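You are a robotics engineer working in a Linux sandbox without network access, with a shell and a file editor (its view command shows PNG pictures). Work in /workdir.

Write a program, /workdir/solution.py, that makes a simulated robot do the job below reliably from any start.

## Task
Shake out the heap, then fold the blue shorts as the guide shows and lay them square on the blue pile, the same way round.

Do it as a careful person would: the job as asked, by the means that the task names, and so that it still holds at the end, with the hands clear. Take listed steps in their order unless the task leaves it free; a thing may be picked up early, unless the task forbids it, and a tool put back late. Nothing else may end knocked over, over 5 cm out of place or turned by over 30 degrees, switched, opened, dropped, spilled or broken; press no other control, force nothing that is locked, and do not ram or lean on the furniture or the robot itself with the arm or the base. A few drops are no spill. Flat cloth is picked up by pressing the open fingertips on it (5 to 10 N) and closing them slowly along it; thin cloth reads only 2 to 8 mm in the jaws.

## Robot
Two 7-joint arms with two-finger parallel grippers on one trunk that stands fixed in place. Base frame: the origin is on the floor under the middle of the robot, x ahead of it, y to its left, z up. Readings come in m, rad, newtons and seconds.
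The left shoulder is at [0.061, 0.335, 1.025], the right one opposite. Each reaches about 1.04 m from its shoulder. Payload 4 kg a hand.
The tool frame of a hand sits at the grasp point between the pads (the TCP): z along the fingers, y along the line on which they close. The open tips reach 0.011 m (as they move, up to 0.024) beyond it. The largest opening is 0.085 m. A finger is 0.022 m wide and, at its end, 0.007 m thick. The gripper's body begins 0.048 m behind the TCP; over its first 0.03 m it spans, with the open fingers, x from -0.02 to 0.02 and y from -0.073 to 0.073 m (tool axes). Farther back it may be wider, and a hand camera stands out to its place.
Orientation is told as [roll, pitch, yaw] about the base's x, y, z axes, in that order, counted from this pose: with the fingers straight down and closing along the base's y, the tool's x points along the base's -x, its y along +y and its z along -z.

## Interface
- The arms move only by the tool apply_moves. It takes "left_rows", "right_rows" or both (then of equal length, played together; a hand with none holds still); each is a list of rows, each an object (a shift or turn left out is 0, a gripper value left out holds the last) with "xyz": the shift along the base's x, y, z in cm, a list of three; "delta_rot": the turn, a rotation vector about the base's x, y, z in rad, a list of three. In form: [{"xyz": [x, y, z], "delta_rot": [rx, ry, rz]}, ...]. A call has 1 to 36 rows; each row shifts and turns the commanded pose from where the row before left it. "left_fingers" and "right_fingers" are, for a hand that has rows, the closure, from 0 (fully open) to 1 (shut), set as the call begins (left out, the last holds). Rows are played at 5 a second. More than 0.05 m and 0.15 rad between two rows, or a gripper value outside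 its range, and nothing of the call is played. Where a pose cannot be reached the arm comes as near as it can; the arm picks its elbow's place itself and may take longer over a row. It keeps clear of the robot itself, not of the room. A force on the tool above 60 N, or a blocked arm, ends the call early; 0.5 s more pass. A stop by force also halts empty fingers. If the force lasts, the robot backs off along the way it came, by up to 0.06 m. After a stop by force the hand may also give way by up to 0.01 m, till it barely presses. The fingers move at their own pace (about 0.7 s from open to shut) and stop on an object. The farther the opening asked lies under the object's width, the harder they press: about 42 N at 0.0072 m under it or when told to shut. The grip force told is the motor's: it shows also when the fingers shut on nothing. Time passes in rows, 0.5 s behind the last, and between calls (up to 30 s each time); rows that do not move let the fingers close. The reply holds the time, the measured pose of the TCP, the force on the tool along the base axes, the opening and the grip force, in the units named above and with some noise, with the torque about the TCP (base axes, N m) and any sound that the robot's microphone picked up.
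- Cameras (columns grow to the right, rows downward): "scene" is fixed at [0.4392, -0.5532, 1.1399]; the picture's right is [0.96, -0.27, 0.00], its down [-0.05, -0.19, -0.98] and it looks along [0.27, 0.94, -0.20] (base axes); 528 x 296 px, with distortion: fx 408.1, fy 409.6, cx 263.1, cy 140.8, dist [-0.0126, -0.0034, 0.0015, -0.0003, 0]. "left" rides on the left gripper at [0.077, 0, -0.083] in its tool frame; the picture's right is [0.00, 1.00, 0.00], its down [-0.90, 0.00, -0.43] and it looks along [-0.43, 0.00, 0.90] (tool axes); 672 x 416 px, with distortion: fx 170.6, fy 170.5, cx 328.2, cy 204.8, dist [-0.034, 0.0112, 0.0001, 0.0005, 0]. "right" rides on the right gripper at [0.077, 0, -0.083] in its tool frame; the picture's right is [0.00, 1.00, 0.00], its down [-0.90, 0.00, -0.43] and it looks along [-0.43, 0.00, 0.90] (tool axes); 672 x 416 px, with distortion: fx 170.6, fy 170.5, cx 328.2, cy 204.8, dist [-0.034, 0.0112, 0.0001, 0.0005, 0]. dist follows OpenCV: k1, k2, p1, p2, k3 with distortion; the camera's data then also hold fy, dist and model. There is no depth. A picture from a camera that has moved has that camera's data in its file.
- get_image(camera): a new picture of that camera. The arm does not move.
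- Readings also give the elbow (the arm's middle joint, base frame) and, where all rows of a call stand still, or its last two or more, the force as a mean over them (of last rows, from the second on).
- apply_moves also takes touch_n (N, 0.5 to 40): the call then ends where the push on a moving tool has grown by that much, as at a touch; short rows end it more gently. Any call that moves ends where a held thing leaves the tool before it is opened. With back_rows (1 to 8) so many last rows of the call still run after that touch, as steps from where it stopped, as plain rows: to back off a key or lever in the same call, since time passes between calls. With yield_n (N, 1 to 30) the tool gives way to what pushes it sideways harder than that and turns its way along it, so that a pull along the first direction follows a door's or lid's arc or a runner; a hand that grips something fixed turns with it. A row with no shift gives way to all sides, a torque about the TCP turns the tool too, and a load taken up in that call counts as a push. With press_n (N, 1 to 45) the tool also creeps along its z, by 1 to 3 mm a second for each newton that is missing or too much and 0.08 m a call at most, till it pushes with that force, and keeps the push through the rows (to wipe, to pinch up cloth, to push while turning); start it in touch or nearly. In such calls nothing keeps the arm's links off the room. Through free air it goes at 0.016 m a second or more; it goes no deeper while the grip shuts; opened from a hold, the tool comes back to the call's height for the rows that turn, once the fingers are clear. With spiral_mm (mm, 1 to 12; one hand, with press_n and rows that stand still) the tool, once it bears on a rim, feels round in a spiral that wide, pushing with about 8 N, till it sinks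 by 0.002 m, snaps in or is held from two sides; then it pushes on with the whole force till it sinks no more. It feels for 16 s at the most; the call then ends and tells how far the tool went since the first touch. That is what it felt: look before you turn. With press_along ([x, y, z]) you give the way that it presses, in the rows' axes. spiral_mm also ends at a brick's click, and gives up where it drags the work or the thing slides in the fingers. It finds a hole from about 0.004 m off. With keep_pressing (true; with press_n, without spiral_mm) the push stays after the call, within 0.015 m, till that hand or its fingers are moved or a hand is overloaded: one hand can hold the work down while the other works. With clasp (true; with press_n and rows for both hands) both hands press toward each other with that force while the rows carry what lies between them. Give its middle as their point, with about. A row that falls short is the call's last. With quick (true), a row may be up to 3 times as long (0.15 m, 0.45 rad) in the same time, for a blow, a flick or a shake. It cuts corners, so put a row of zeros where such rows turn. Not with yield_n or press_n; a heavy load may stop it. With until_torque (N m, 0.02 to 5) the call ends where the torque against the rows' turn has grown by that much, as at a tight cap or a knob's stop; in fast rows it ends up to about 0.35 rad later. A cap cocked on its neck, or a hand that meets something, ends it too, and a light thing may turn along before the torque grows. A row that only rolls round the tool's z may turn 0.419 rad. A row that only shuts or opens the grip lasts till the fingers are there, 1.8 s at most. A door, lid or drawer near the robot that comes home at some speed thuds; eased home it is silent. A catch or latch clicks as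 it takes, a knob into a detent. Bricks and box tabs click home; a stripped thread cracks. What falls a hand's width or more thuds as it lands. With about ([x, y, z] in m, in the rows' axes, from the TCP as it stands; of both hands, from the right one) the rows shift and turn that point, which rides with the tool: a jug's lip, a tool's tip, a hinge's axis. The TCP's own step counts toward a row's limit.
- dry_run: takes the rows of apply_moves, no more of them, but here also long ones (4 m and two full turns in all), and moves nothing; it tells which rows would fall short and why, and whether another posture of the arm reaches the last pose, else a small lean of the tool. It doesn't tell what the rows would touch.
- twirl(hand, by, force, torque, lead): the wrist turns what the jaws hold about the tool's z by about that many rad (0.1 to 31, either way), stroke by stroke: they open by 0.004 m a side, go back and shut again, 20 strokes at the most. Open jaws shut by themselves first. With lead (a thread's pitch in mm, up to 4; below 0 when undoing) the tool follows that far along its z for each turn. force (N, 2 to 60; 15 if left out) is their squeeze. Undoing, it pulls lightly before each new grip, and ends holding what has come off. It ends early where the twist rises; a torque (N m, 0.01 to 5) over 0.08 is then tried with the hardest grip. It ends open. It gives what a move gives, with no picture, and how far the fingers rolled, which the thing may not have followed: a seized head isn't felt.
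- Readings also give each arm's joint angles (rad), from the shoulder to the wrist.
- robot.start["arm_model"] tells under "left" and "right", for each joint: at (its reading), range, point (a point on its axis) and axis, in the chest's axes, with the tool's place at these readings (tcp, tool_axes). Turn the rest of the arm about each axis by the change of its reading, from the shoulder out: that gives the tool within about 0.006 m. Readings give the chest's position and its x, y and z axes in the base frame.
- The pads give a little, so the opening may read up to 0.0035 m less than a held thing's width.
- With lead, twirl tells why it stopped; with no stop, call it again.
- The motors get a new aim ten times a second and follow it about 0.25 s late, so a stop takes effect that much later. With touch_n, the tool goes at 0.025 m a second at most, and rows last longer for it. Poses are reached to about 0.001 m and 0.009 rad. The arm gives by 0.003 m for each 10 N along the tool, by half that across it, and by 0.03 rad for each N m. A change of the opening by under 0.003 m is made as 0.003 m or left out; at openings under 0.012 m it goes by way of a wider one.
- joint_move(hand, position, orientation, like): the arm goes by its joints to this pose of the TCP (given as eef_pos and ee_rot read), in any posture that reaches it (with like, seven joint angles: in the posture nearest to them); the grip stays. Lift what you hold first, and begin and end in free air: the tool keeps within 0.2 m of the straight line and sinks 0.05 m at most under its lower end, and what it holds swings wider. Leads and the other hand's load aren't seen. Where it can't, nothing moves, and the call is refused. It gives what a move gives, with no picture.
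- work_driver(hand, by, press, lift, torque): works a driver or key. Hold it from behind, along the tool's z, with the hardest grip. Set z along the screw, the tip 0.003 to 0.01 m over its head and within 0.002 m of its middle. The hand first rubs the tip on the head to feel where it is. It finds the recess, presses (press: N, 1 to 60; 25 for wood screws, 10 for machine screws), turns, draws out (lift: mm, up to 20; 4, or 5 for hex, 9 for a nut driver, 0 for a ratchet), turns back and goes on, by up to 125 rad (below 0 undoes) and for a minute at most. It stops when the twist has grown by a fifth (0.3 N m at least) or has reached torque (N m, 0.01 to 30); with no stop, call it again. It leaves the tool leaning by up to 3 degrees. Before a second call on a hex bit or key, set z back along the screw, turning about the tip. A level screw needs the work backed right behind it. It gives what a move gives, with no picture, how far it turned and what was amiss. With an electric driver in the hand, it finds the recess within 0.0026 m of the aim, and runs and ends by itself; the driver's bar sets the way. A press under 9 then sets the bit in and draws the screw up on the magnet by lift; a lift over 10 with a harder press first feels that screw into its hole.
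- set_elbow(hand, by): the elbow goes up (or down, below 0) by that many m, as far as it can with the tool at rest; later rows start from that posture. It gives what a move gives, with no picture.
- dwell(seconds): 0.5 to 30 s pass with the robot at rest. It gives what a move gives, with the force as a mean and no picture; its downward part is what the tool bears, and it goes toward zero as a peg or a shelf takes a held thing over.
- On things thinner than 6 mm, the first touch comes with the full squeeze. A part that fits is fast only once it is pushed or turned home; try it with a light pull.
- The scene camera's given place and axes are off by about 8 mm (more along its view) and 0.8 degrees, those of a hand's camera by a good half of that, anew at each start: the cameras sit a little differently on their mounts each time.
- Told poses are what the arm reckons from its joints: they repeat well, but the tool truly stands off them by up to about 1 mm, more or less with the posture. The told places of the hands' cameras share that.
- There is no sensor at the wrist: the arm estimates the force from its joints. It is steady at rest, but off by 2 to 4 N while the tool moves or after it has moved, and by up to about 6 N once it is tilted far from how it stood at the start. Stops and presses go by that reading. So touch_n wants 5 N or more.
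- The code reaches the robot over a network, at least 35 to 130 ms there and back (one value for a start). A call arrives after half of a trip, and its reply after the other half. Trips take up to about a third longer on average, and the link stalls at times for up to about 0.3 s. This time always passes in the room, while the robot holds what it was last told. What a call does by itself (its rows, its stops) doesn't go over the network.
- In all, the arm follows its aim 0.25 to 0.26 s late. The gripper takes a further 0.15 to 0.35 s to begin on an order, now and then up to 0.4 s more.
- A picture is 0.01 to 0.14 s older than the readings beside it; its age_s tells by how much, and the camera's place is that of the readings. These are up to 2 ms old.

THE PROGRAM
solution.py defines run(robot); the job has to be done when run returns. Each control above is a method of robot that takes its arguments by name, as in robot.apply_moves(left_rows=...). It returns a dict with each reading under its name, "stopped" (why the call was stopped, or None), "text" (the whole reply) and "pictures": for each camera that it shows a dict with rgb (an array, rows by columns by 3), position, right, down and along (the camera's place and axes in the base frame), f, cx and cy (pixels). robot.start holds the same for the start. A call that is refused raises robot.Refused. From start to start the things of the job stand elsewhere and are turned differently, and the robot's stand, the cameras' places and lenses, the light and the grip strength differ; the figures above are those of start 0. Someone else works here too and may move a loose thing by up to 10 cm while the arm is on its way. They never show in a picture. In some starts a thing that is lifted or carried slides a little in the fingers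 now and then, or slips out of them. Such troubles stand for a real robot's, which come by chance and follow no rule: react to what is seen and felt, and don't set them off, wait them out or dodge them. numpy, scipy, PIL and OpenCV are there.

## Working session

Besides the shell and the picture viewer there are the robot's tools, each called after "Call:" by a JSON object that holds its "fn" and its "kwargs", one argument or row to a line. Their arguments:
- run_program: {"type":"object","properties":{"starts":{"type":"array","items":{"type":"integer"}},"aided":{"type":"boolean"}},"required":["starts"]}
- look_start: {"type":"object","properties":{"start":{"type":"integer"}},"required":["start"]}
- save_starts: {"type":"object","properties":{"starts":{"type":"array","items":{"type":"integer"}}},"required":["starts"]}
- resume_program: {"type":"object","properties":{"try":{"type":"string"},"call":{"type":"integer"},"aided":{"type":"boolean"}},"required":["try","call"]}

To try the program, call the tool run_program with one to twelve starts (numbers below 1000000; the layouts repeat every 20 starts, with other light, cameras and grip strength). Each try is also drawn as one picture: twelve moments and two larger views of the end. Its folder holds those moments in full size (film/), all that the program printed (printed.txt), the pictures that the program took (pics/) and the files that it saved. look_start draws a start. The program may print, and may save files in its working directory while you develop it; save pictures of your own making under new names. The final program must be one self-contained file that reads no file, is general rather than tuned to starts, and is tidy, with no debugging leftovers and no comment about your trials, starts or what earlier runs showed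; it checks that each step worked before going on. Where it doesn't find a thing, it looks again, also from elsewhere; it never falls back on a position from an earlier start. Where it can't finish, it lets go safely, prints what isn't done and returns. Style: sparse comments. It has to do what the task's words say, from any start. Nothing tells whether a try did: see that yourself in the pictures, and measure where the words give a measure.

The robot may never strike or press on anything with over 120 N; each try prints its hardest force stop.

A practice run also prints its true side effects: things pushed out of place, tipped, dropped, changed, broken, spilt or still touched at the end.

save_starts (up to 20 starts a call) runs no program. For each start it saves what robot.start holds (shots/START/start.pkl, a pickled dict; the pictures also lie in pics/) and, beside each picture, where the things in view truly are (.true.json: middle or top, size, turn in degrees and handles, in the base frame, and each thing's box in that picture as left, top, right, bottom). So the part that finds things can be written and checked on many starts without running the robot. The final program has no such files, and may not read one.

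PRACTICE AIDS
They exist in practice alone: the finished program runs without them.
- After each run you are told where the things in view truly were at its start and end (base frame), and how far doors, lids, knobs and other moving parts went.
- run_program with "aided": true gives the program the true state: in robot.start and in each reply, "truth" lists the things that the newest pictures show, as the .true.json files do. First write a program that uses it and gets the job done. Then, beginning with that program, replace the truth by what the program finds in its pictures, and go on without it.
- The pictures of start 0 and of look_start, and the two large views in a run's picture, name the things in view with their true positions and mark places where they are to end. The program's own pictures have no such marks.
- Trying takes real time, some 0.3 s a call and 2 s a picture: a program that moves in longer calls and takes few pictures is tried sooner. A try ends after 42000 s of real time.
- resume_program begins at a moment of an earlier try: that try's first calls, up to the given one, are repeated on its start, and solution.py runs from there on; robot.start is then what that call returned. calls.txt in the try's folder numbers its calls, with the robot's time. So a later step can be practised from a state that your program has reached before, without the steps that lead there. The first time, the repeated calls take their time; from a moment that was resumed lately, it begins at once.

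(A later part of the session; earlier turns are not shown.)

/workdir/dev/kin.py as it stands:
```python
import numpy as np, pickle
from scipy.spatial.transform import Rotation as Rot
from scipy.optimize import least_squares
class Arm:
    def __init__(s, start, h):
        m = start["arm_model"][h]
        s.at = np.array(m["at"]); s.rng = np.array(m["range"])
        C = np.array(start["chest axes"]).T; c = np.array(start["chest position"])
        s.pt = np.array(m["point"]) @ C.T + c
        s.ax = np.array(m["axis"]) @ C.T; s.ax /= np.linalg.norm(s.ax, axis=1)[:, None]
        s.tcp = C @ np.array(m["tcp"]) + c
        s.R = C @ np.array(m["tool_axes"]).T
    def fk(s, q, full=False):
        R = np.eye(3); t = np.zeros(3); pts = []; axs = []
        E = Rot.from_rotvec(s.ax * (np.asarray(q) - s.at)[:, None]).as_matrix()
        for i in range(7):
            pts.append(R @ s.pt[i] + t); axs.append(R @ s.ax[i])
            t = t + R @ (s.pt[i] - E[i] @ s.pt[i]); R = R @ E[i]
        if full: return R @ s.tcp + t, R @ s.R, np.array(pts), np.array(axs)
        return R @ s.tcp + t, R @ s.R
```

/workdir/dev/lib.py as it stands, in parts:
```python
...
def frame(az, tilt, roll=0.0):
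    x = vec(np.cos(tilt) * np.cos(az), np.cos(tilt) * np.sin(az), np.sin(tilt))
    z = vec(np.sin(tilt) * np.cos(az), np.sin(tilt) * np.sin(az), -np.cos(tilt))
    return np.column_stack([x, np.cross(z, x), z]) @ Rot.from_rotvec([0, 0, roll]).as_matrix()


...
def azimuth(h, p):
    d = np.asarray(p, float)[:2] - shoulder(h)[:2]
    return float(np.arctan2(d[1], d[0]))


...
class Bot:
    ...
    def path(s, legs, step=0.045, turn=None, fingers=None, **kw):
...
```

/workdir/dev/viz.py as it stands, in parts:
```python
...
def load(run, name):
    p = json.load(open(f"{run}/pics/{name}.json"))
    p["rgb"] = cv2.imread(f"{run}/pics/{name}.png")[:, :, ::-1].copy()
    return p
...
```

View /workdir/v/b.png

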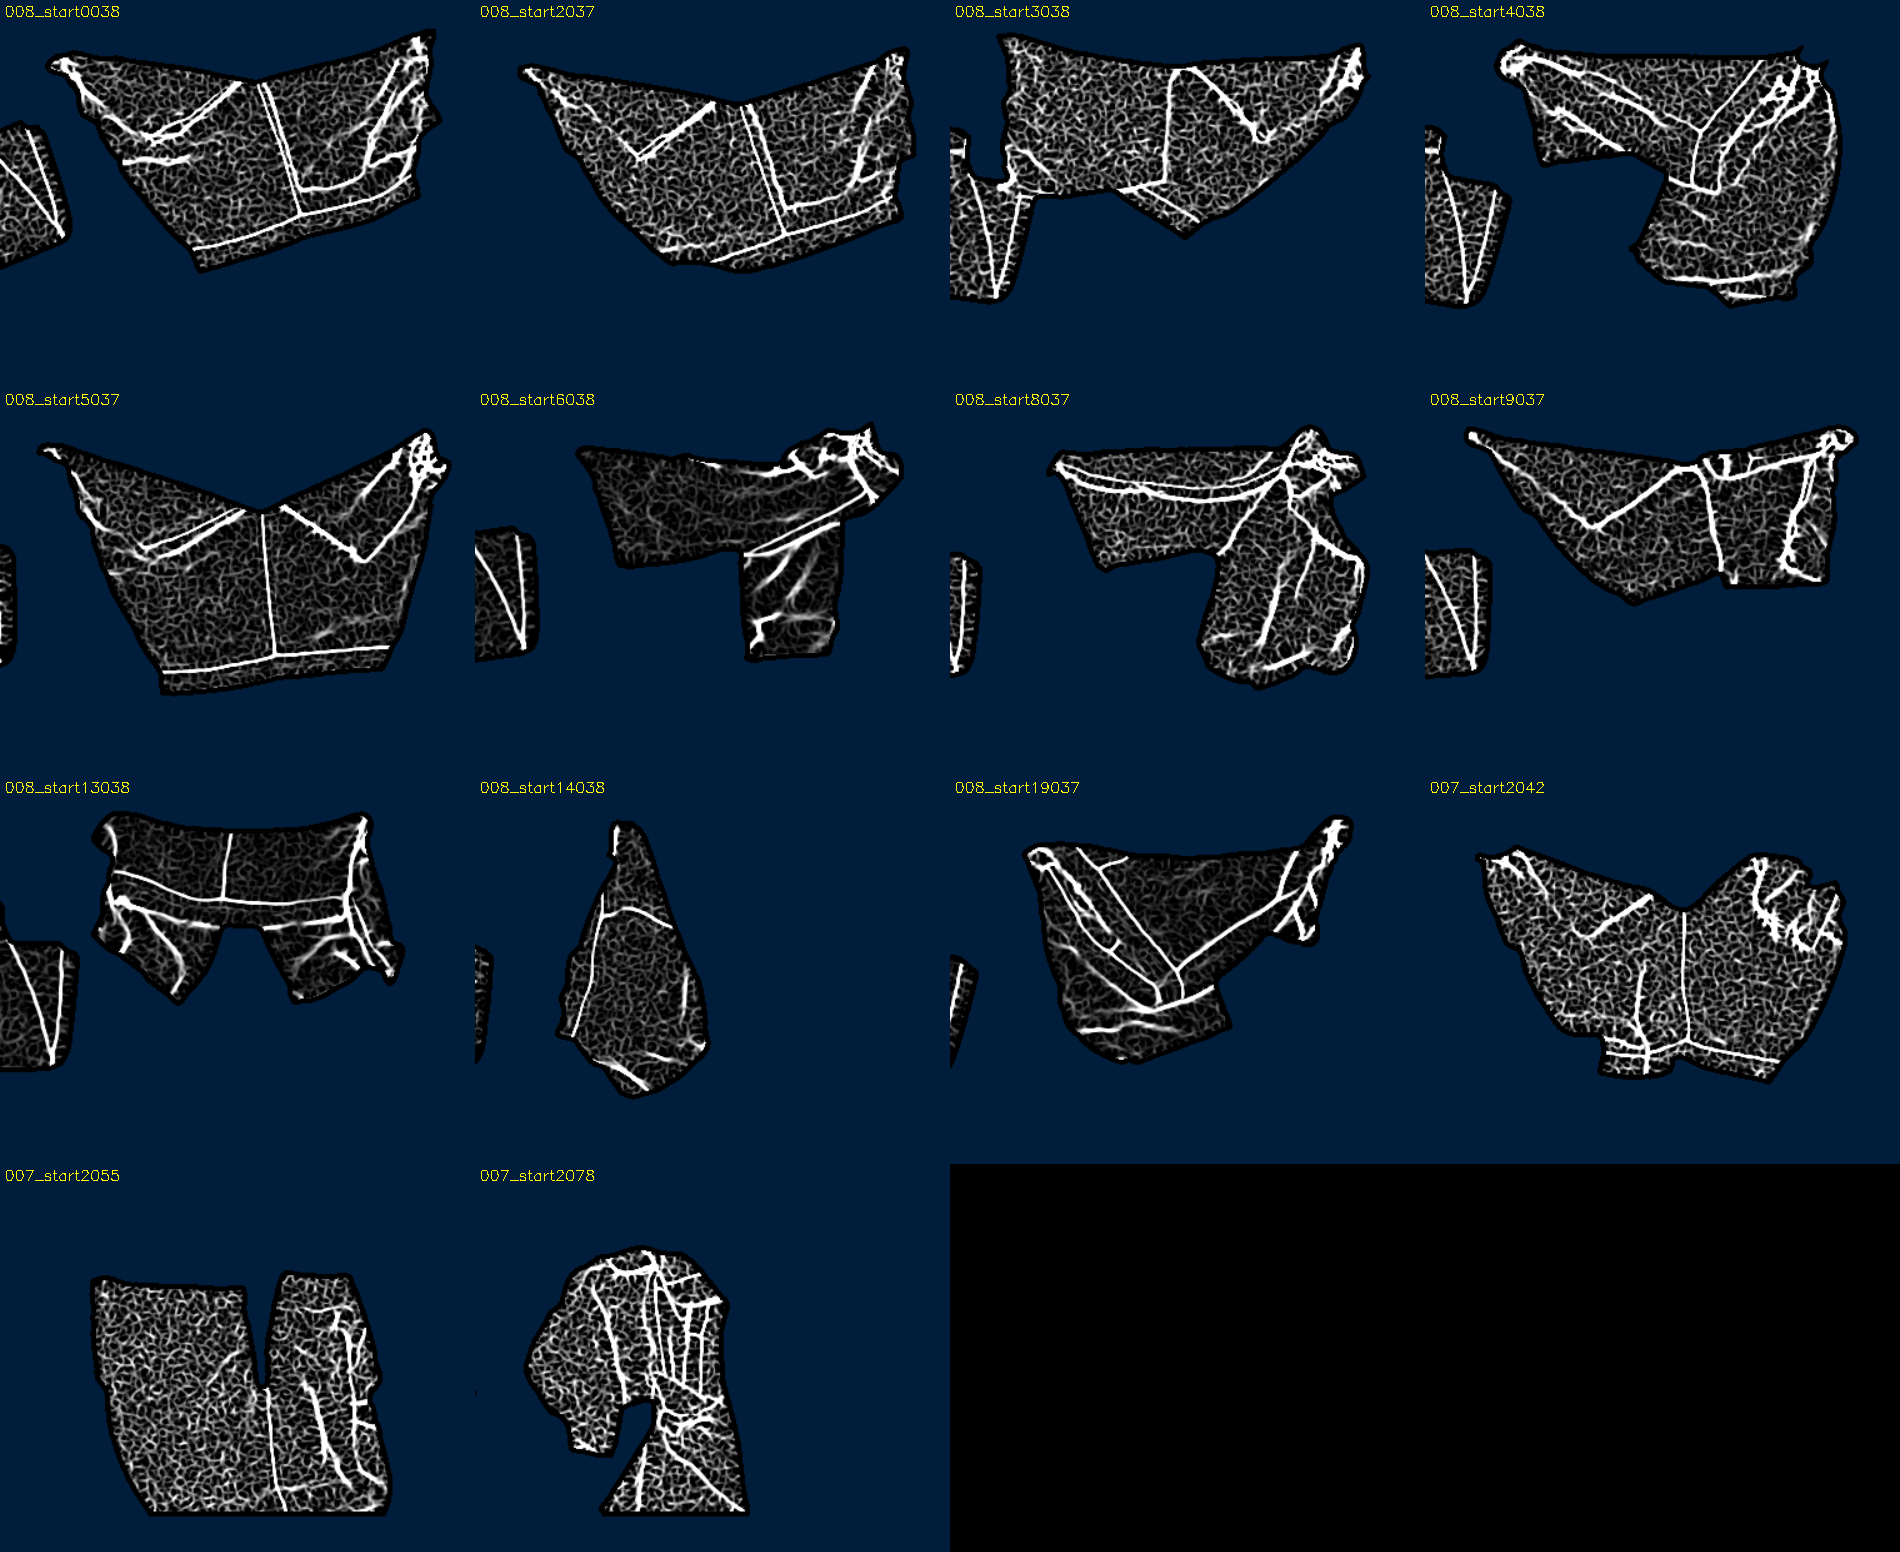

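```bash
cd /workdir && cat > dev/t_ik.py <<'EOF'
import sys,pickle; sys.path.insert(0,'dev')
from lib import *
from kin import *
st=pickle.load(open('shots/0/start.pkl','rb'))
for h,ps in (("left",[(0.56,0.42,1.12),(0.56,0.1,1.12)]),("right",[(0.56,-0.45,1.12),(0.56,-0.02,1.12)])):
    A=Arm(st,h)
    print(h,A.ax[0],A.pt[:3].round(3))
    for p in ps:
        R=frame(0,0.2)
        def res(q):
            t,Rr=A.fk(q); return np.r_[t-p,0.3*Rot.from_matrix(Rr@R.T).as_rotvec(),0.01*q[2]]
        print(p,least_squares(res,[0,0.3,0,1.3,0,1.3,0]).x.round(2),azimuth(h,p))
for s in range(0,20,3):
    st=pickle.load(open(f'shots/{s}/start.pkl','rb'))
    print(s,st['chest position'],st['left_eef_pos'],st['left_joint angles'],st['right_eef_pos'],st['right_joint angles'])
EOF
python3 dev/t_ik.py; cat shots/0/pics/*right.true.json | head -60
```

```text
left [ 0.  0. -1.] [[0.06  0.33  0.896]
 [0.06  0.335 1.025]
 [0.094 0.338 1.233]]
(0.56, 0.42, 1.12) [-0.21  0.32  0.    1.25 -0.04  1.37  0.21] 0.16839015714752983
(0.56, 0.1, 1.12) [ 0.48  0.45 -0.    1.06  0.09  1.45 -0.48] -0.43936088728459144
right [0. 0. 1.] [[ 0.06  -0.33   0.896]
 [ 0.064 -0.334  1.025]
 [ 0.126 -0.282  1.219]]
(0.56, -0.45, 1.12) [-0.27  0.34 -0.    1.23 -0.05  1.38  0.28] -0.2260683879938839
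(0.56, -0.02, 1.12) [ 0.61  0.57 -0.    0.87  0.11  1.55 -0.61] 0.5621867439000292
0 [-0.0001, -0.0001, 1.0248] [0.4039, 0.48, 1.1049] [0.124, 0.157, 0.648, 1.525, -0.093, 1.491, -2.618] [0.3757, 0.0051, 1.0068] [0.775, 0.396, -0.054, 1.489, 0.021, 1.258, 2.311]
3 [0.0001, 0.0001, 1.0248] [0.2954, 0.4555, 1.093] [-0.904, -0.103, -0.361, 1.796, -0.033, 1.445, -2.592] [0.37, 0.0679, 1.0253] [0.909, 0.485, 0.007, 1.286, -0.005, 1.37, 2.239]
6 [0.0002, -0.0, 1.0247] [0.4376, 0.58, 1.1059] [-0.202, 0.358, 0.593, 1.274, -0.197, 1.566, -2.375] [0.3758, 0.0179, 1.0673] [0.885, 0.382, 0.084, 1.309, -0.031, 1.45, 2.339]
9 [-0.0, 0.0001, 1.0248] [0.4703, 0.5301, 1.0746] [-0.021, 0.386, 0.665, 1.353, -0.236, 1.484, -2.47] [0.4509, 0.0903, 1.0486] [0.822, 0.665, 0.005, 0.901, -0.003, 1.576, 2.325]
12 [-0.0001, -0.0001, 1.0247] [0.4482, 0.489, 1.0461] [0.079, 0.302, 0.641, 1.55, -0.183, 1.353, -2.562] [0.3704, 0.0637, 0.9757] [0.892, 0.511, -0.014, 1.407, 0.007, 1.223, 2.238]
15 [-0.0001, 0.0, 1.0248] [0.4187, 0.6063, 1.0518] [-0.461, 0.351, 0.29, 1.419, -0.101, 1.386, -2.389] [0.4508, 0.0905, 1.0526] [0.822, 0.665, 0.009, 0.887, -0.005, 1.59, 2.327]
18 [-0.0001, -0.0, 1.0249] [0.4308, 0.5578, 1.0819] [-0.164, 0.314, 0.55, 1.401, -0.159, 1.471, -2.429] [0.3752, 0.0265, 1.0369] [0.84, 0.412, -0.007, 1.365, 0.003, 1.365, 2.297]
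{"time_s": 0.0, "things": [{"name": "blue shorts", "centre": [0.641, 0.435, 0.767], "corners": [[0.515, 0.557, 0.746], [0.597, 0.278, 0.743], [0.775, 0.392, 0.756], [0.75, 0.502, 0.766]], "top_z": 0.844, "own_corners": [[0.619, 0.484, 0.736], [0.604, 0.354, 0.736], [0.617, 0.365, 0.763], [0.591, 0.42, 0.737]], "lies_open": 0.21, "neck": [0.672, 0.358, 0.803], "box": [433, 224, 574, 311]}, {"name": "folded blue shorts", "centre": [0.688, -0.013, 0.759], "size": [0.317, 0.278, 0.016], "yaw": -66.0, "tilt": 0, "foot_top_z": [0.751, 0.767], "box": [263, 225, 391, 311]}, {"name": "folded blue shorts", "centre": [0.669, -0.005, 0.743], "size": [0.317, 0.278, 0.016], "yaw": -67.0, "tilt": 0, "foot_top_z": [0.732, 0.753], "box": [268, 223, 390, 292]}]}
```

```bash
cd /workdir; ls; ls dev runs; cat dev/lib.py
```

```text
dev
pics
runs
shots
solution.py
start0
v
dev:
base.py
e1.py
e2.py
e3.py
e4.py
e5.py
e6.py
kin.py
lib.py
multi.py
orth.py
sheet.py
t_band.py
t_ik.py
viz.py

runs:
002_start1
003_start0
004_start0
005_start0
005_start1
005_start2
006_start2
007_start2
008_start0
008_start1
008_start13
008_start14
008_start19
008_start2
008_start3
008_start4
008_start5
008_start6
008_start8
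008_start9
import time, pickle
import numpy as np
import cv2
from scipy.spatial.transform import Rotation as Rot

HANDS = ("left", "right")
OTHER = {"left": "right", "right": "left"}
SIDE = {"left": 1.0, "right": -1.0}
R0 = np.diag([-1.0, 1.0, -1.0])
HAND_LEN = 0.31
TABLE = 0.735
T0 = time.time()


def vec(*a):
    return np.array(a, float)


def unit(v):
    return np.asarray(v, float) / (np.linalg.norm(v) + 1e-12)


def frame(az, tilt, roll=0.0):
    x = vec(np.cos(tilt) * np.cos(az), np.cos(tilt) * np.sin(az), np.sin(tilt))
    z = vec(np.sin(tilt) * np.cos(az), np.sin(tilt) * np.sin(az), -np.cos(tilt))
    return np.column_stack([x, np.cross(z, x), z]) @ Rot.from_rotvec([0, 0, roll]).as_matrix()


def shoulder(h):
    return vec(0.06, 0.335 * SIDE[h], 1.025)


def azimuth(h, p):
    d = np.asarray(p, float)[:2] - shoulder(h)[:2]
    return float(np.arctan2(d[1], d[0]))


def least_tilt(h, p, lo=0.0, reach=0.70):
    d = np.asarray(p, float) - shoulder(h)
    r, z = np.hypot(d[0], d[1]), d[2]
    tilts = np.arange(lo, 2.0, 0.01)
    wr, wz = r - HAND_LEN * np.sin(tilts), z + HAND_LEN * np.cos(tilts)
    w = np.hypot(wr, wz)
    forearm = np.arctan2(wz, wr) - np.arccos(np.clip((w * w + 0.314 ** 2 - 0.421 ** 2) / (2 * w * 0.314), -1, 1))
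    ok = (w < reach) & (forearm + np.pi / 2 - tilts < 1.85)
    return float(tilts[np.argmax(ok)] if ok.any() else tilts[np.argmin(w)])


def aim(h, p, lo=0.0, roll=0.0):
    return np.asarray(p, float), frame(azimuth(h, p), least_tilt(h, p, lo), roll)


def project(pic, P):
    d = np.asarray(P, float) - pic["position"]
    z = d @ pic["along"]
    zz = np.maximum(z, 1e-3)
    x, y = d @ pic["right"] / zz, d @ pic["down"] / zz
    k1, k2, p1, p2, k3 = pic["dist"]
    r2 = np.minimum(x * x + y * y, 20)
    g = 1 + k1 * r2 + k2 * r2 ** 2 + k3 * r2 ** 3
    u = pic["f"] * (x * g + 2 * p1 * x * y + p2 * (r2 + 2 * x * x)) + pic["cx"]
    v = pic["fy"] * (y * g + p1 * (r2 + 2 * y * y) + 2 * p2 * x * y) + pic["cy"]
    bad = (z < 0.01) | (r2 > 7)
    return np.where(bad, -1e3, u), np.where(bad, -1e3, v)


def rays(pic, uv):
    K = np.array([[pic["f"], 0, pic["cx"]], [0, pic["fy"], pic["cy"]], [0, 0, 1]])
    n = cv2.undistortPoints(np.asarray(uv, float).reshape(-1, 1, 2), K, np.asarray(pic["dist"], float)).reshape(-1, 2)
    d = n[:, :1] * pic["right"] + n[:, 1:] * pic["down"] + pic["along"]
    return d / np.linalg.norm(d, axis=1)[:, None]


def blueness(pic):
    rgb = cv2.GaussianBlur(pic["rgb"].astype(np.float32), (0, 0), 0.9)
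    return (rgb[..., 2] - rgb[..., 0]) / (rgb[..., 2] + rgb[..., 0] + 15)


def hanging_tip(pic, top):
    m = (blueness(pic) > 0.10).astype(np.uint8)
    m = cv2.morphologyEx(m, cv2.MORPH_CLOSE, np.ones((3, 3)))
    m = cv2.morphologyEx(m, cv2.MORPH_OPEN, np.ones((2, 2)))
    n, lab = cv2.connectedComponents(m)
    zs = np.linspace(0.05, 0.45, 20)
    u, v = project(pic, top - np.outer(zs, [0, 0, 1]))
    ok = (u >= 0) & (u < m.shape[1] - 1) & (v >= 0) & (v < m.shape[0] - 1)
    hits = lab[v[ok].astype(int), u[ok].astype(int)]
    if (hits > 0).any():
        k = np.bincount(hits[hits > 0]).argmax()
    else:
        k = 1 + np.bincount(lab[:150].ravel(), minlength=n)[1:].argmax()
    vv, uu = np.nonzero(lab == k)
    d = rays(pic, np.column_stack([uu, vv]))
    nrm = unit((top - pic["position"]) * [1, 1, 0])
    P = pic["position"] + d * (((top - pic["position"]) @ nrm) / np.maximum(d @ nrm, 0.05))[:, None]
    low = P[:, 2].min()
    tip = P[P[:, 2] < low + 0.008].mean(0)
    return tip


def cross_rays(origins, points):
    A, b = np.zeros((3, 3)), np.zeros(3)
    for o, p in zip(origins, points):
        d = unit(p - o)
        M = np.eye(3) - np.outer(d, d)
        A += M
        b += M @ o
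    return np.linalg.solve(A, b)


class Bot:
    def __init__(s, robot):
        s.robot, s.r, s.truth = robot, robot.start, None

    def pos(s, h):
        return np.array(s.r[h + "_eef_pos"], float)

    def rot(s, h):
        return Rot.from_euler("xyz", s.r[h + "_ee_rot"]).as_matrix() @ R0

    def width(s, h):
        return s.r[h + "_gripper_width"]

    def call(s, **kw):
        s.r = s.robot.apply_moves(**kw)
        extra = [l for l in s.r["text"].split("\n") if not l.startswith(("left_", "right_", "chest", "clock", "left joints", "right joints"))]
        if extra:
            print("    EXTRA", s.r["clock"], extra)
        return s.r

    def rows(s, legs, step, turn):
        """legs: list of {hand: (position, rotation or None)}; a leg may hold its own row count under 'n'."""
        hands = [h for h in HANDS if any(h in g for g in legs)]
        cur = {h: (s.pos(h), s.rot(h)) for h in hands}
        out = {h: [] for h in hands}
        for g in legs:
            d, n = {}, g.get("n", 1)
            for h in hands:
                p, R = g.get(h, cur[h])
                p, R = np.asarray(p, float), cur[h][1] if R is None else R
                d[h] = p - cur[h][0], Rot.from_matrix(R @ cur[h][1].T).as_rotvec()
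                n = max(n, int(np.ceil(np.linalg.norm(d[h][0]) / g.get("step", step) - 0.02)), int(np.ceil(np.linalg.norm(d[h][1]) / turn - 0.02)))
                cur[h] = p, R
            for h in hands:
                out[h] += [{"xyz": (d[h][0] * 100 / n).tolist(), "delta_rot": (d[h][1] / n).tolist()}] * n
        return out

    def path(s, legs, step=0.045, turn=None, fingers=None, **kw):
        quick = kw.pop("quick", step > 0.048)
        turn = turn or (0.22 if quick else 0.14)
        rows = s.rows(legs, step, turn)
        if quick:
            kw["quick"] = True
        for h, f in (fingers or {}).items():
            rows.setdefault(h, [{}] * len(next(iter(rows.values()))))
            kw[h + "_fingers"] = f
        n = len(next(iter(rows.values())))
        for i in range(0, n, 36):
            s.call(**{h + "_rows": r[i:i + 36] for h, r in rows.items()}, **kw)
            if s.r["stopped"]:
                break
        return s.r

    def move(s, left=None, right=None, **kw):
        return s.path([{h: g for h, g in (("left", left), ("right", right)) if g is not None}], **kw)

    def grip(s, rows=1, **f):
        kw = {k: v for k, v in f.items() if k not in HANDS}
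        for h in HANDS:
            if h in f:
                kw[h + "_rows"], kw[h + "_fingers"] = [{}] * rows, f[h]
        return s.call(**kw)

    def look(s, cam):
        r = s.robot.get_image(camera=cam)
        s.truth = r.get("truth")
        return r["pictures"][cam]

    def true(s):
        for src in (s.r.get("truth"), s.truth):
            for t in src or []:
                if t["name"] == "blue shorts":
                    return t

    def tr(s, tag):
        r = s.r
        print(tag, "t=%.1f real=%.0f" % (r["clock"], time.time() - T0), "stop:", r["stopped"])
        for h in HANDS:
            print("   ", h, r[h + "_eef_pos"], "F", r[h + "_force"], "w", r[h + "_gripper_width"], "g", r[h + "_grip_force"], "q", np.round(r[h + "_joint angles"], 2).tolist())
        t = s.true()
        if t:
            print("    own", t["own_corners"], "neck", t["neck"], "open", t["lies_open"], "top", t["top_z"])


def wrap(a):
    return (a + np.pi) % (2 * np.pi) - np.pi


def heading(v):
    return float(np.arctan2(v[1], v[0]))


def lean(h, tip, yaw, lo=0.0):
    """Pose with the shut fingertips at tip, leaning outward as far as the reach needs."""
    tip = np.asarray(tip, float)
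    az = azimuth(h, tip)
    R = frame(az, least_tilt(h, tip + [0, 0, 0.02], lo, 0.715), wrap(az - yaw))
    return tip - 0.02 * R[:, 2], R


def level(h, tip, yaw, lo=0.0):
    """Pose with the jaws' line level, square to yaw."""
    tip = np.asarray(tip, float)
    for tilt in np.arange(lo, 1.1, 0.02):
        R = frame(yaw, tilt)
        if np.linalg.norm(tip - (HAND_LEN + 0.02) * R[:, 2] - shoulder(h)) < 0.70:
            break
    return tip - 0.021 * R[:, 2] + [0, 0, 0.011 * np.sin(tilt)], R


def jaw_yaw(h, p, closing):
    az = azimuth(h, p)
    return min((wrap(heading(closing) + s * np.pi / 2 - az) for s in (1, -1)), key=abs) + az


def pinch(b, spots, gap=0.05, z=TABLE + 0.003, press=7):
    """spots: {hand: (xy, yaw)}"""
    at = {h: level(h, [p[0], p[1], z], yaw) for h, (p, yaw) in spots.items()}
    up = lambda dz: {h: (p + [0, 0, dz], R) for h, (p, R) in at.items()}
    b.path([up(0.07), {**up(0.02), "step": 0.05}, {**up(0.002), "step": 0.018}], step=0.08, fingers={h: 1 - gap / 0.085 for h in spots})
    b.tr("  hover")
    b.grip(2, **{h: 1 - gap / 0.085 for h in spots}, press_n=press, press_along=[0, 0, -1])
    b.tr("  pressed")
    b.grip(1, **{h: 1.0 for h in spots}, press_n=press, press_along=[0, 0, -1])
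    b.tr("  pinched")


def shake_legs(poses, n=2, amp=0.11):
    legs = []
    for _ in range(n):
        legs.append({**{h: (p - [0, 0, amp], R) for h, (p, R) in poses.items()}, "step": 0.14})
        legs.append({**poses, "step": 0.14})
    return legs


def let_go(b, hands, gap=0.045, away=(0, 0, 0)):
    b.grip(**{h: 1 - gap / 0.085 for h in hands})
    b.path([{**{h: (b.pos(h) + vec(*away) + [0, 0, 0.03], None) for h in hands}, "step": 0.02}, {h: (b.pos(h) + vec(*away) + [0, 0, 0.09], None) for h in hands}])


def survey(b, y=-0.45, tag="survey"):
    b.move(left=aim("left", [0.55, 0.12, 1.0], 0.35), right=(vec(0.50, y, 1.10), frame(0, 0.35)), step=0.09, turn=0.3, fingers={"right": 0.0})
    pic = b.look("right")
    b.tr(tag)
    return pic


RES = 0.002
MAP_X, MAP_Y = np.arange(0.34, 1.06, RES), np.arange(-0.86, 0.88, RES)
GRID = np.dstack(np.meshgrid(MAP_X, MAP_Y, indexing="ij"))
PILE_OUTLINE = np.array([[-0.139, 0.155], [0.135, 0.160], [0.132, -0.034], [0.095, -0.036], [0.065, -0.054], [0.058, -0.136],
                         [0.04, -0.153], [-0.11, -0.142], [-0.142, -0.122]])


def to_cell(xy):
    return (np.asarray(xy, float)[..., :2] - [MAP_X[0], MAP_Y[0]]) / RES


def fill(poly):
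    m = np.zeros(GRID.shape[:2], np.uint8)
    cv2.fillPoly(m, [np.round(to_cell(poly)[:, ::-1] * 16).astype(np.int32)], 1, shift=4)
    return m


def disc(r):
    n = 2 * int(round(r / RES)) + 1
    return cv2.getStructuringElement(cv2.MORPH_ELLIPSE, (n, n))


def place(points, pose):
    c, s = np.cos(pose[2]), np.sin(pose[2])
    return np.asarray(points, float) @ np.array([[c, s], [-s, c]]) + pose[:2]


def top_view(pic, z=TABLE + 0.005):
    u, v = project(pic, np.dstack([GRID, np.full(GRID.shape[:2], z)]))
    h, w = pic["rgb"].shape[:2]
    seen = (u > 1) & (u < w - 2) & (v > 1) & (v < np.clip(228 + 0.6 * (np.abs(u - pic["cx"]) - 95), 228, h - 2))
    u, v = u.astype(np.float32), v.astype(np.float32)
    blue = cv2.remap(blueness(pic), u, v, cv2.INTER_LINEAR)
    return ((blue > 0.07) & seen).astype(np.uint8), seen


def blobs(mask, least=0.004):
    mask = cv2.morphologyEx(mask, cv2.MORPH_OPEN, disc(0.004))
    n, lab, st, _ = cv2.connectedComponentsWithStats(mask)
    return [(lab == k).astype(np.uint8) for k in 1 + np.argsort(-st[1:, 4]) if st[k, 4] * RES ** 2 > least]


def fit_pile(mask, seen):
    score = np.where(seen, mask * 2.0 - 1, 0).astype(np.float32)[::2, ::2]
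    best = (-1e9, None)
    for a in np.arange(-0.7, 0.7, 0.03):
        t = np.zeros((131, 131), np.uint8)
        cv2.fillPoly(t, [np.round((place(PILE_OUTLINE, vec(0, 0, a)) / (2 * RES) + 65)[:, ::-1]).astype(np.int32)], 1)
        ring = cv2.dilate(t, np.ones((9, 9))) - t
        r = cv2.filter2D(score, -1, t.astype(np.float32) - ring, borderType=cv2.BORDER_CONSTANT) / (t.sum() + ring.sum())
        i, j = np.unravel_index(r.argmax(), r.shape)
        best = max(best, (r[i, j], tuple(vec(*GRID[2 * i, 2 * j], a))))
    return np.array(best[1]), best[0]


def best_yaw(h, p, closing):
    az, best = azimuth(h, p), None
    for yaw in az + np.arange(-1.5, 1.51, 0.05):
        tcp, R = level(h, [p[0], p[1], TABLE], yaw)
        short = max(0, np.linalg.norm(tcp - HAND_LEN * R[:, 2] - shoulder(h)) - 0.705)
        off = abs(wrap(2 * (yaw + np.pi / 2 - heading(closing)))) / 2
        cost = off + 0.6 * np.arccos(-R[2, 2]) ** 2 + 60 * short + 0.05 * abs(yaw - az)
        best = min(best or (cost, yaw), (cost, yaw))
    return best[1]


def inward(mask, tip, r=0.05):
    P = GRID[mask > 0]
    return unit(P[np.linalg.norm(P - tip, axis=1) < r].mean(0) - tip)
```

```bash
cd /workdir; cat dev/e6.py; cat dev/t_band.py; cat dev/viz.py; cat dev/multi.py; cat dev/kin.py
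```

```text
def over(h, y):
    return vec(0.50, y, 1.10), frame(0, 0.35)


def cloth_mask(pic, pile):
    m, seen = top_view(pic)
    m[cv2.dilate(fill(place(PILE_OUTLINE, pile)), disc(0.035)) > 0] = 0
    return blobs(m)[0]


def trail(b, holder, pile):
    h, sg = OTHER[holder], SIDE[holder]
    foot = vec(0.56, 0.38 * sg if sg > 0 else -0.34, 0)
    top = aim(holder, foot + [0, 0, 1.45], 1.2)
    here = b.pos(holder)
    side = (vec(0.62, foot[1] - 0.36 * sg, 0.97), frame(sg * 1.3, 1.5))
    legs = [{holder: aim(holder, [here[0], here[1], 0.9], 0.2), h: aim(h, b.pos(h) * [1, 1, 0] + [0, -0.05 * sg, 1.1], 0.8)},
            {holder: aim(holder, [0.6, here[1] * 0.8 + foot[1] * 0.2, 1.25], 0.9)}]
    if abs(here[1] - foot[1]) > 0.3:
        legs += [{holder: aim(holder, [0.6, here[1] * 0.4 + foot[1] * 0.6, 1.45], 1.2)}, {holder: top}]
    legs += [{holder: top, h: side}] + shake_legs({holder: top}) + [{holder: top, "n": 3}]
    b.path(legs, step=0.09, turn=0.3, fingers={h: 0.0})
    b.tr("hang")
    tip = hanging_tip(b.look(h), b.pos(holder))
    drop = b.pos(holder)[2] - tip[2]
    print("    drop", round(drop, 3), tip.round(3))
    d = unit(vec(0.65, 0.76 * sg, 0))
    z0 = TABLE + drop
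    view = (vec(0.50, foot[1] - 0.10 * sg, 1.02), frame(0.6 * sg, 0.5))
    b.path([{holder: aim(holder, foot + [0, 0, z0 + 0.01], 0.9)}, {holder: aim(holder, foot + 0.33 * d + [0, 0, z0 - 0.27], 0.6)}, {h: view}], step=0.06, turn=0.3)
    m = cloth_mask(b.look(h), pile)
    b.tr("trailed")
    P = GRID[m > 0]
    s = np.linalg.norm(P - (foot + 0.33 * d)[:2], axis=1) * (((P - foot[:2]) @ d[:2]) < 0.25)
    t = P[s > s.max() - 0.004]
    t = t[np.argmin(np.linalg.norm(t - t.mean(0), axis=1))]
    n = inward(m, t)
    p = t + 0.018 * n
    print("    tip", t.round(3), n.round(2))
    pinch(b, {h: (p, best_yaw(h, p, vec(-n[1], n[0])))}, gap=0.06)
    return drop


def run(robot):
    b = Bot(robot)
    k = int(round(robot.start["left_eef_pos"][1] * 1e4)) % 6
    L, R = over("left", 0.42), over("right", -0.02)
    b.path([{"left": (L[0], frame(1.6, 0)), "right": (R[0], frame(1.9, 0))}, {"left": L, "right": R}], step=0.08, turn=0.3)
    pile, q = fit_pile(*top_view(b.look("right"), 0.76))
    print("pile", pile.round(3), q, [t for t in b.truth if t["name"] != "blue shorts"])
    m = cloth_mask(b.look("left"), pile)
    P = GRID[m > 0]
    c = P.mean(0)
    a = [-1.9, -1.9, 0.0, 2.4, 1.0, None][k]
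    if a is None:
        p, n = c, vec(1, 0)
    else:
        t = P[np.argmax((P - c) @ [np.cos(a), np.sin(a)])]
        n = inward(m, t)
        p = t + 0.03 * n
    print("variant", k, p.round(3))
    b.move(left=aim("left", [p[0], p[1], 0.92]), step=0.08)
    pinch(b, {"left": (p, best_yaw("left", p, vec(-n[1], n[0])))}, gap=0.07, z=TABLE + (0.03 if a is None else 0.012))
    trail(b, "left", pile)
    drop = trail(b, "right", pile)
    half = np.clip(drop - 0.05, 0.3, 0.58) / 2
    def pair(x, y, z, lo=0.9, half=half):
        return {h: aim(h, [x, y + SIDE[h] * half, z], lo) for h in HANDS}
    b.path([{"left": aim("left", b.pos("left") + [0, 0.03, 0.15], 0.7), "right": aim("right", [0.62, -0.62, 1.1], 0.9)},
            pair(0.6, -0.40, 1.30)] + shake_legs(pair(0.6, -0.40, 1.30), 3) + [pair(0.52, -0.43, 1.17)], step=0.08, turn=0.3)
    b.tr("both")
    b.path([pair(0.52, -0.43, 1.09), pair(0.64, -0.43, 0.96), pair(0.76, -0.43, 0.85), pair(0.85, -0.43, 0.775)], step=0.048)
    let_go(b, HANDS)
    survey(b)
import sys,glob,os; sys.path.insert(0,'dev')
import numpy as np, cv2
from viz import load
from lib import *
def L(run,nm):
    p=load(run,nm)
    for k in ("position","right","down","along"): p[k]=np.array(p[k])
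    return p
items=[]
for r in sorted(glob.glob("runs/008_start*"),key=lambda r:int(r.split('start')[1])):
    if r.endswith('start1'): continue
    items.append((r,os.path.basename(sorted(glob.glob(r+'/pics/*.png'))[-1])[:-4]))
items+= [("runs/007_start2",n) for n in ("042_right","055_right","078_right")]
out=[]
for r,n in items:
    p=L(r,n)
    m,seen=top_view(p)
    u,v=project(p,np.dstack([GRID,np.full(GRID.shape[:2],0.739)]))
    g=cv2.remap(np.log(p["rgb"].astype(np.float32).sum(2)+10),u.astype(np.float32),v.astype(np.float32),cv2.INTER_CUBIC)
    gs=cv2.GaussianBlur(g,(0,0),1.3)
    gxx=cv2.Sobel(gs,-1,2,0,ksize=3)/4; gyy=cv2.Sobel(gs,-1,0,2,ksize=3)/4; gxy=cv2.Sobel(gs,-1,1,1,ksize=3)/4
    lam=(gxx+gyy)/2+np.sqrt(((gxx-gyy)/2)**2+gxy**2)
    im=np.clip(lam*255/0.012,0,255).astype(np.uint8)*cv2.erode(m,disc(0.008))
    im=cv2.cvtColor(im,cv2.COLOR_GRAY2BGR); im[m==0]=(60,30,0)
    im=im[20:330,20:400][::-1,::-1]
    im=cv2.resize(im,None,fx=1.25,fy=1.25)
    cv2.putText(im,r[5:]+n[:3],(4,16),0,0.5,(0,255,255),1); out.append(im)
while len(out)%4: out.append(out[0]*0)
cv2.imwrite('v/b.png',np.vstack([np.hstack(out[i:i+4]) for i in range(0,len(out),4)]))
import pickle, json, numpy as np, cv2, sys
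def project(p, P):
    d = np.asarray(P, float) - np.asarray(p["position"])
    z = d @ np.asarray(p["along"])
    zz = np.maximum(z, 1e-3)
    x = d @ np.asarray(p["right"]) / zz; y = d @ np.asarray(p["down"]) / zz
    k1, k2, p1, p2, k3 = p["dist"]
    r2 = np.minimum(x*x + y*y, 20)
    g = 1 + k1*r2 + k2*r2*r2 + k3*r2**3
    u = p["f"]*(x*g + 2*p1*x*y + p2*(r2+2*x*x)) + p["cx"]
    v = p["fy"]*(y*g + p1*(r2+2*y*y) + 2*p2*x*y) + p["cy"]
    bad = (z < 0.01) | (r2 > 7)
    return np.where(bad, -1e3, u), np.where(bad, -1e3, v)
def load(run, name):
    p = json.load(open(f"{run}/pics/{name}.json"))
    p["rgb"] = cv2.imread(f"{run}/pics/{name}.png")[:, :, ::-1].copy()
    return p
def ortho(p, z=0.735, x=(0.35, 1.3), y=(-1.0, 1.0), res=0.002, grid=True):
    xs = np.arange(x[1], x[0], -res); ys = np.arange(y[1], y[0], -res)
    X, Y = np.meshgrid(xs, ys, indexing="ij")
    u, v = project(p, np.dstack([X, Y, np.full_like(X, z)]))
    im = cv2.remap(p["rgb"][:, :, ::-1].copy(), u.astype(np.float32), v.astype(np.float32), cv2.INTER_CUBIC)
    if grid:
        for gx in np.arange(np.ceil(x[0]*10)/10, x[1], 0.1):
            r = int(round((x[1]-gx)/res)); cv2.putText(im, f"{gx:.1f}", (0, r), 0, 0.4, (0,255,255), 1)
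            for gy in np.arange(np.ceil(y[0]*10)/10, y[1], 0.1):
                c = int(round((y[1]-gy)/res)); cv2.drawMarker(im, (c, r), (0,255,255), cv2.MARKER_CROSS, 5)
        for gy in np.arange(np.ceil(y[0]*10)/10, y[1], 0.1):
            c = int(round((y[1]-gy)/res)); cv2.putText(im, f"{gy:.1f}", (c-10, 12), 0, 0.4, (0,255,255), 1)
    return im
import sys,glob,os; sys.path.insert(0,'dev')
from viz import *
# usage: multi.py RUN idx(python index into non-000 pics, comma list) box res cols
runs=sorted(glob.glob(f"runs/{sys.argv[1]}_start*"),key=lambda r:int(r.split('start')[1]))
idx=[int(i) for i in sys.argv[2].split(',')]
box=[float(a) for a in sys.argv[3].split(',')] if len(sys.argv)>3 and sys.argv[3]!='-' else [0.38,1.02,-0.82,-0.06]
res=float(sys.argv[4]) if len(sys.argv)>4 else 0.0016
cols=int(sys.argv[5]) if len(sys.argv)>5 else 4
if len(sys.argv)>6: runs=[r for r in runs if r.split('start')[1] in sys.argv[6].split(',')]
a=[]
for r in runs:
    ps=[os.path.basename(f)[:-4] for f in sorted(glob.glob(r+'/pics/*.png')) if not os.path.basename(f).startswith('000')]
    for i in idx:
        if i>=len(ps) or -i>len(ps): continue
        nm=ps[i]
        im=cv2.convertScaleAbs(ortho(load(r,nm),z=0.74,x=box[:2],y=box[2:],res=res),alpha=1.3)
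        cv2.putText(im,r.split('_')[-1]+' '+nm,(40,30),0,0.5,(0,0,255),1); a.append(im)
cols=min(cols,len(a))
while len(a)%cols: a.append(a[0]*0)
cv2.imwrite('v/b.png',np.vstack([np.hstack(a[i:i+cols]) for i in range(0,len(a),cols)]))
import numpy as np, pickle
from scipy.spatial.transform import Rotation as Rot
from scipy.optimize import least_squares
class Arm:
    def __init__(s, start, h):
        m = start["arm_model"][h]
        s.at = np.array(m["at"]); s.rng = np.array(m["range"])
        C = np.array(start["chest axes"]).T; c = np.array(start["chest position"])
        s.pt = np.array(m["point"]) @ C.T + c
        s.ax = np.array(m["axis"]) @ C.T; s.ax /= np.linalg.norm(s.ax, axis=1)[:, None]
        s.tcp = C @ np.array(m["tcp"]) + c
        s.R = C @ np.array(m["tool_axes"]).T
    def fk(s, q, full=False):
        R = np.eye(3); t = np.zeros(3); pts = []; axs = []
        E = Rot.from_rotvec(s.ax * (np.asarray(q) - s.at)[:, None]).as_matrix()
        for i in range(7):
            pts.append(R @ s.pt[i] + t); axs.append(R @ s.ax[i])
            t = t + R @ (s.pt[i] - E[i] @ s.pt[i]); R = R @ E[i]
        if full: return R @ s.tcp + t, R @ s.R, np.array(pts), np.array(axs)
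        return R @ s.tcp + t, R @ s.R
```

```bash
cd /workdir; python3 dev/multi.py 008 -1 0.38,1.02,-0.82,0.28 0.0024 4; ls start0 start0/pics; ls runs/008_start0 runs/008_start0/pics; ls runs/007_start2/pics
```

```text
start0:
pics

start0/pics:
000_left.json
000_left.png
000_right.json
000_right.png
000_scene.json
000_scene.png
runs/008_start0:
calls.txt
film
film.png
pics
printed.txt
solution.py

runs/008_start0/pics:
000_left.json
000_left.png
000_right.json
000_right.png
000_scene.json
000_scene.png
002_right.json
002_right.png
003_left.json
003_left.png
012_right.json
012_right.png
015_right.json
015_right.png
022_left.json
022_left.png
025_left.json
025_left.png
038_right.json
038_right.png
042_right.json
042_right.png
048_scene.json
048_scene.png
055_right.json
055_right.png
065_right.json
065_right.png
072_scene.json
072_scene.png
078_right.json
078_right.png
```

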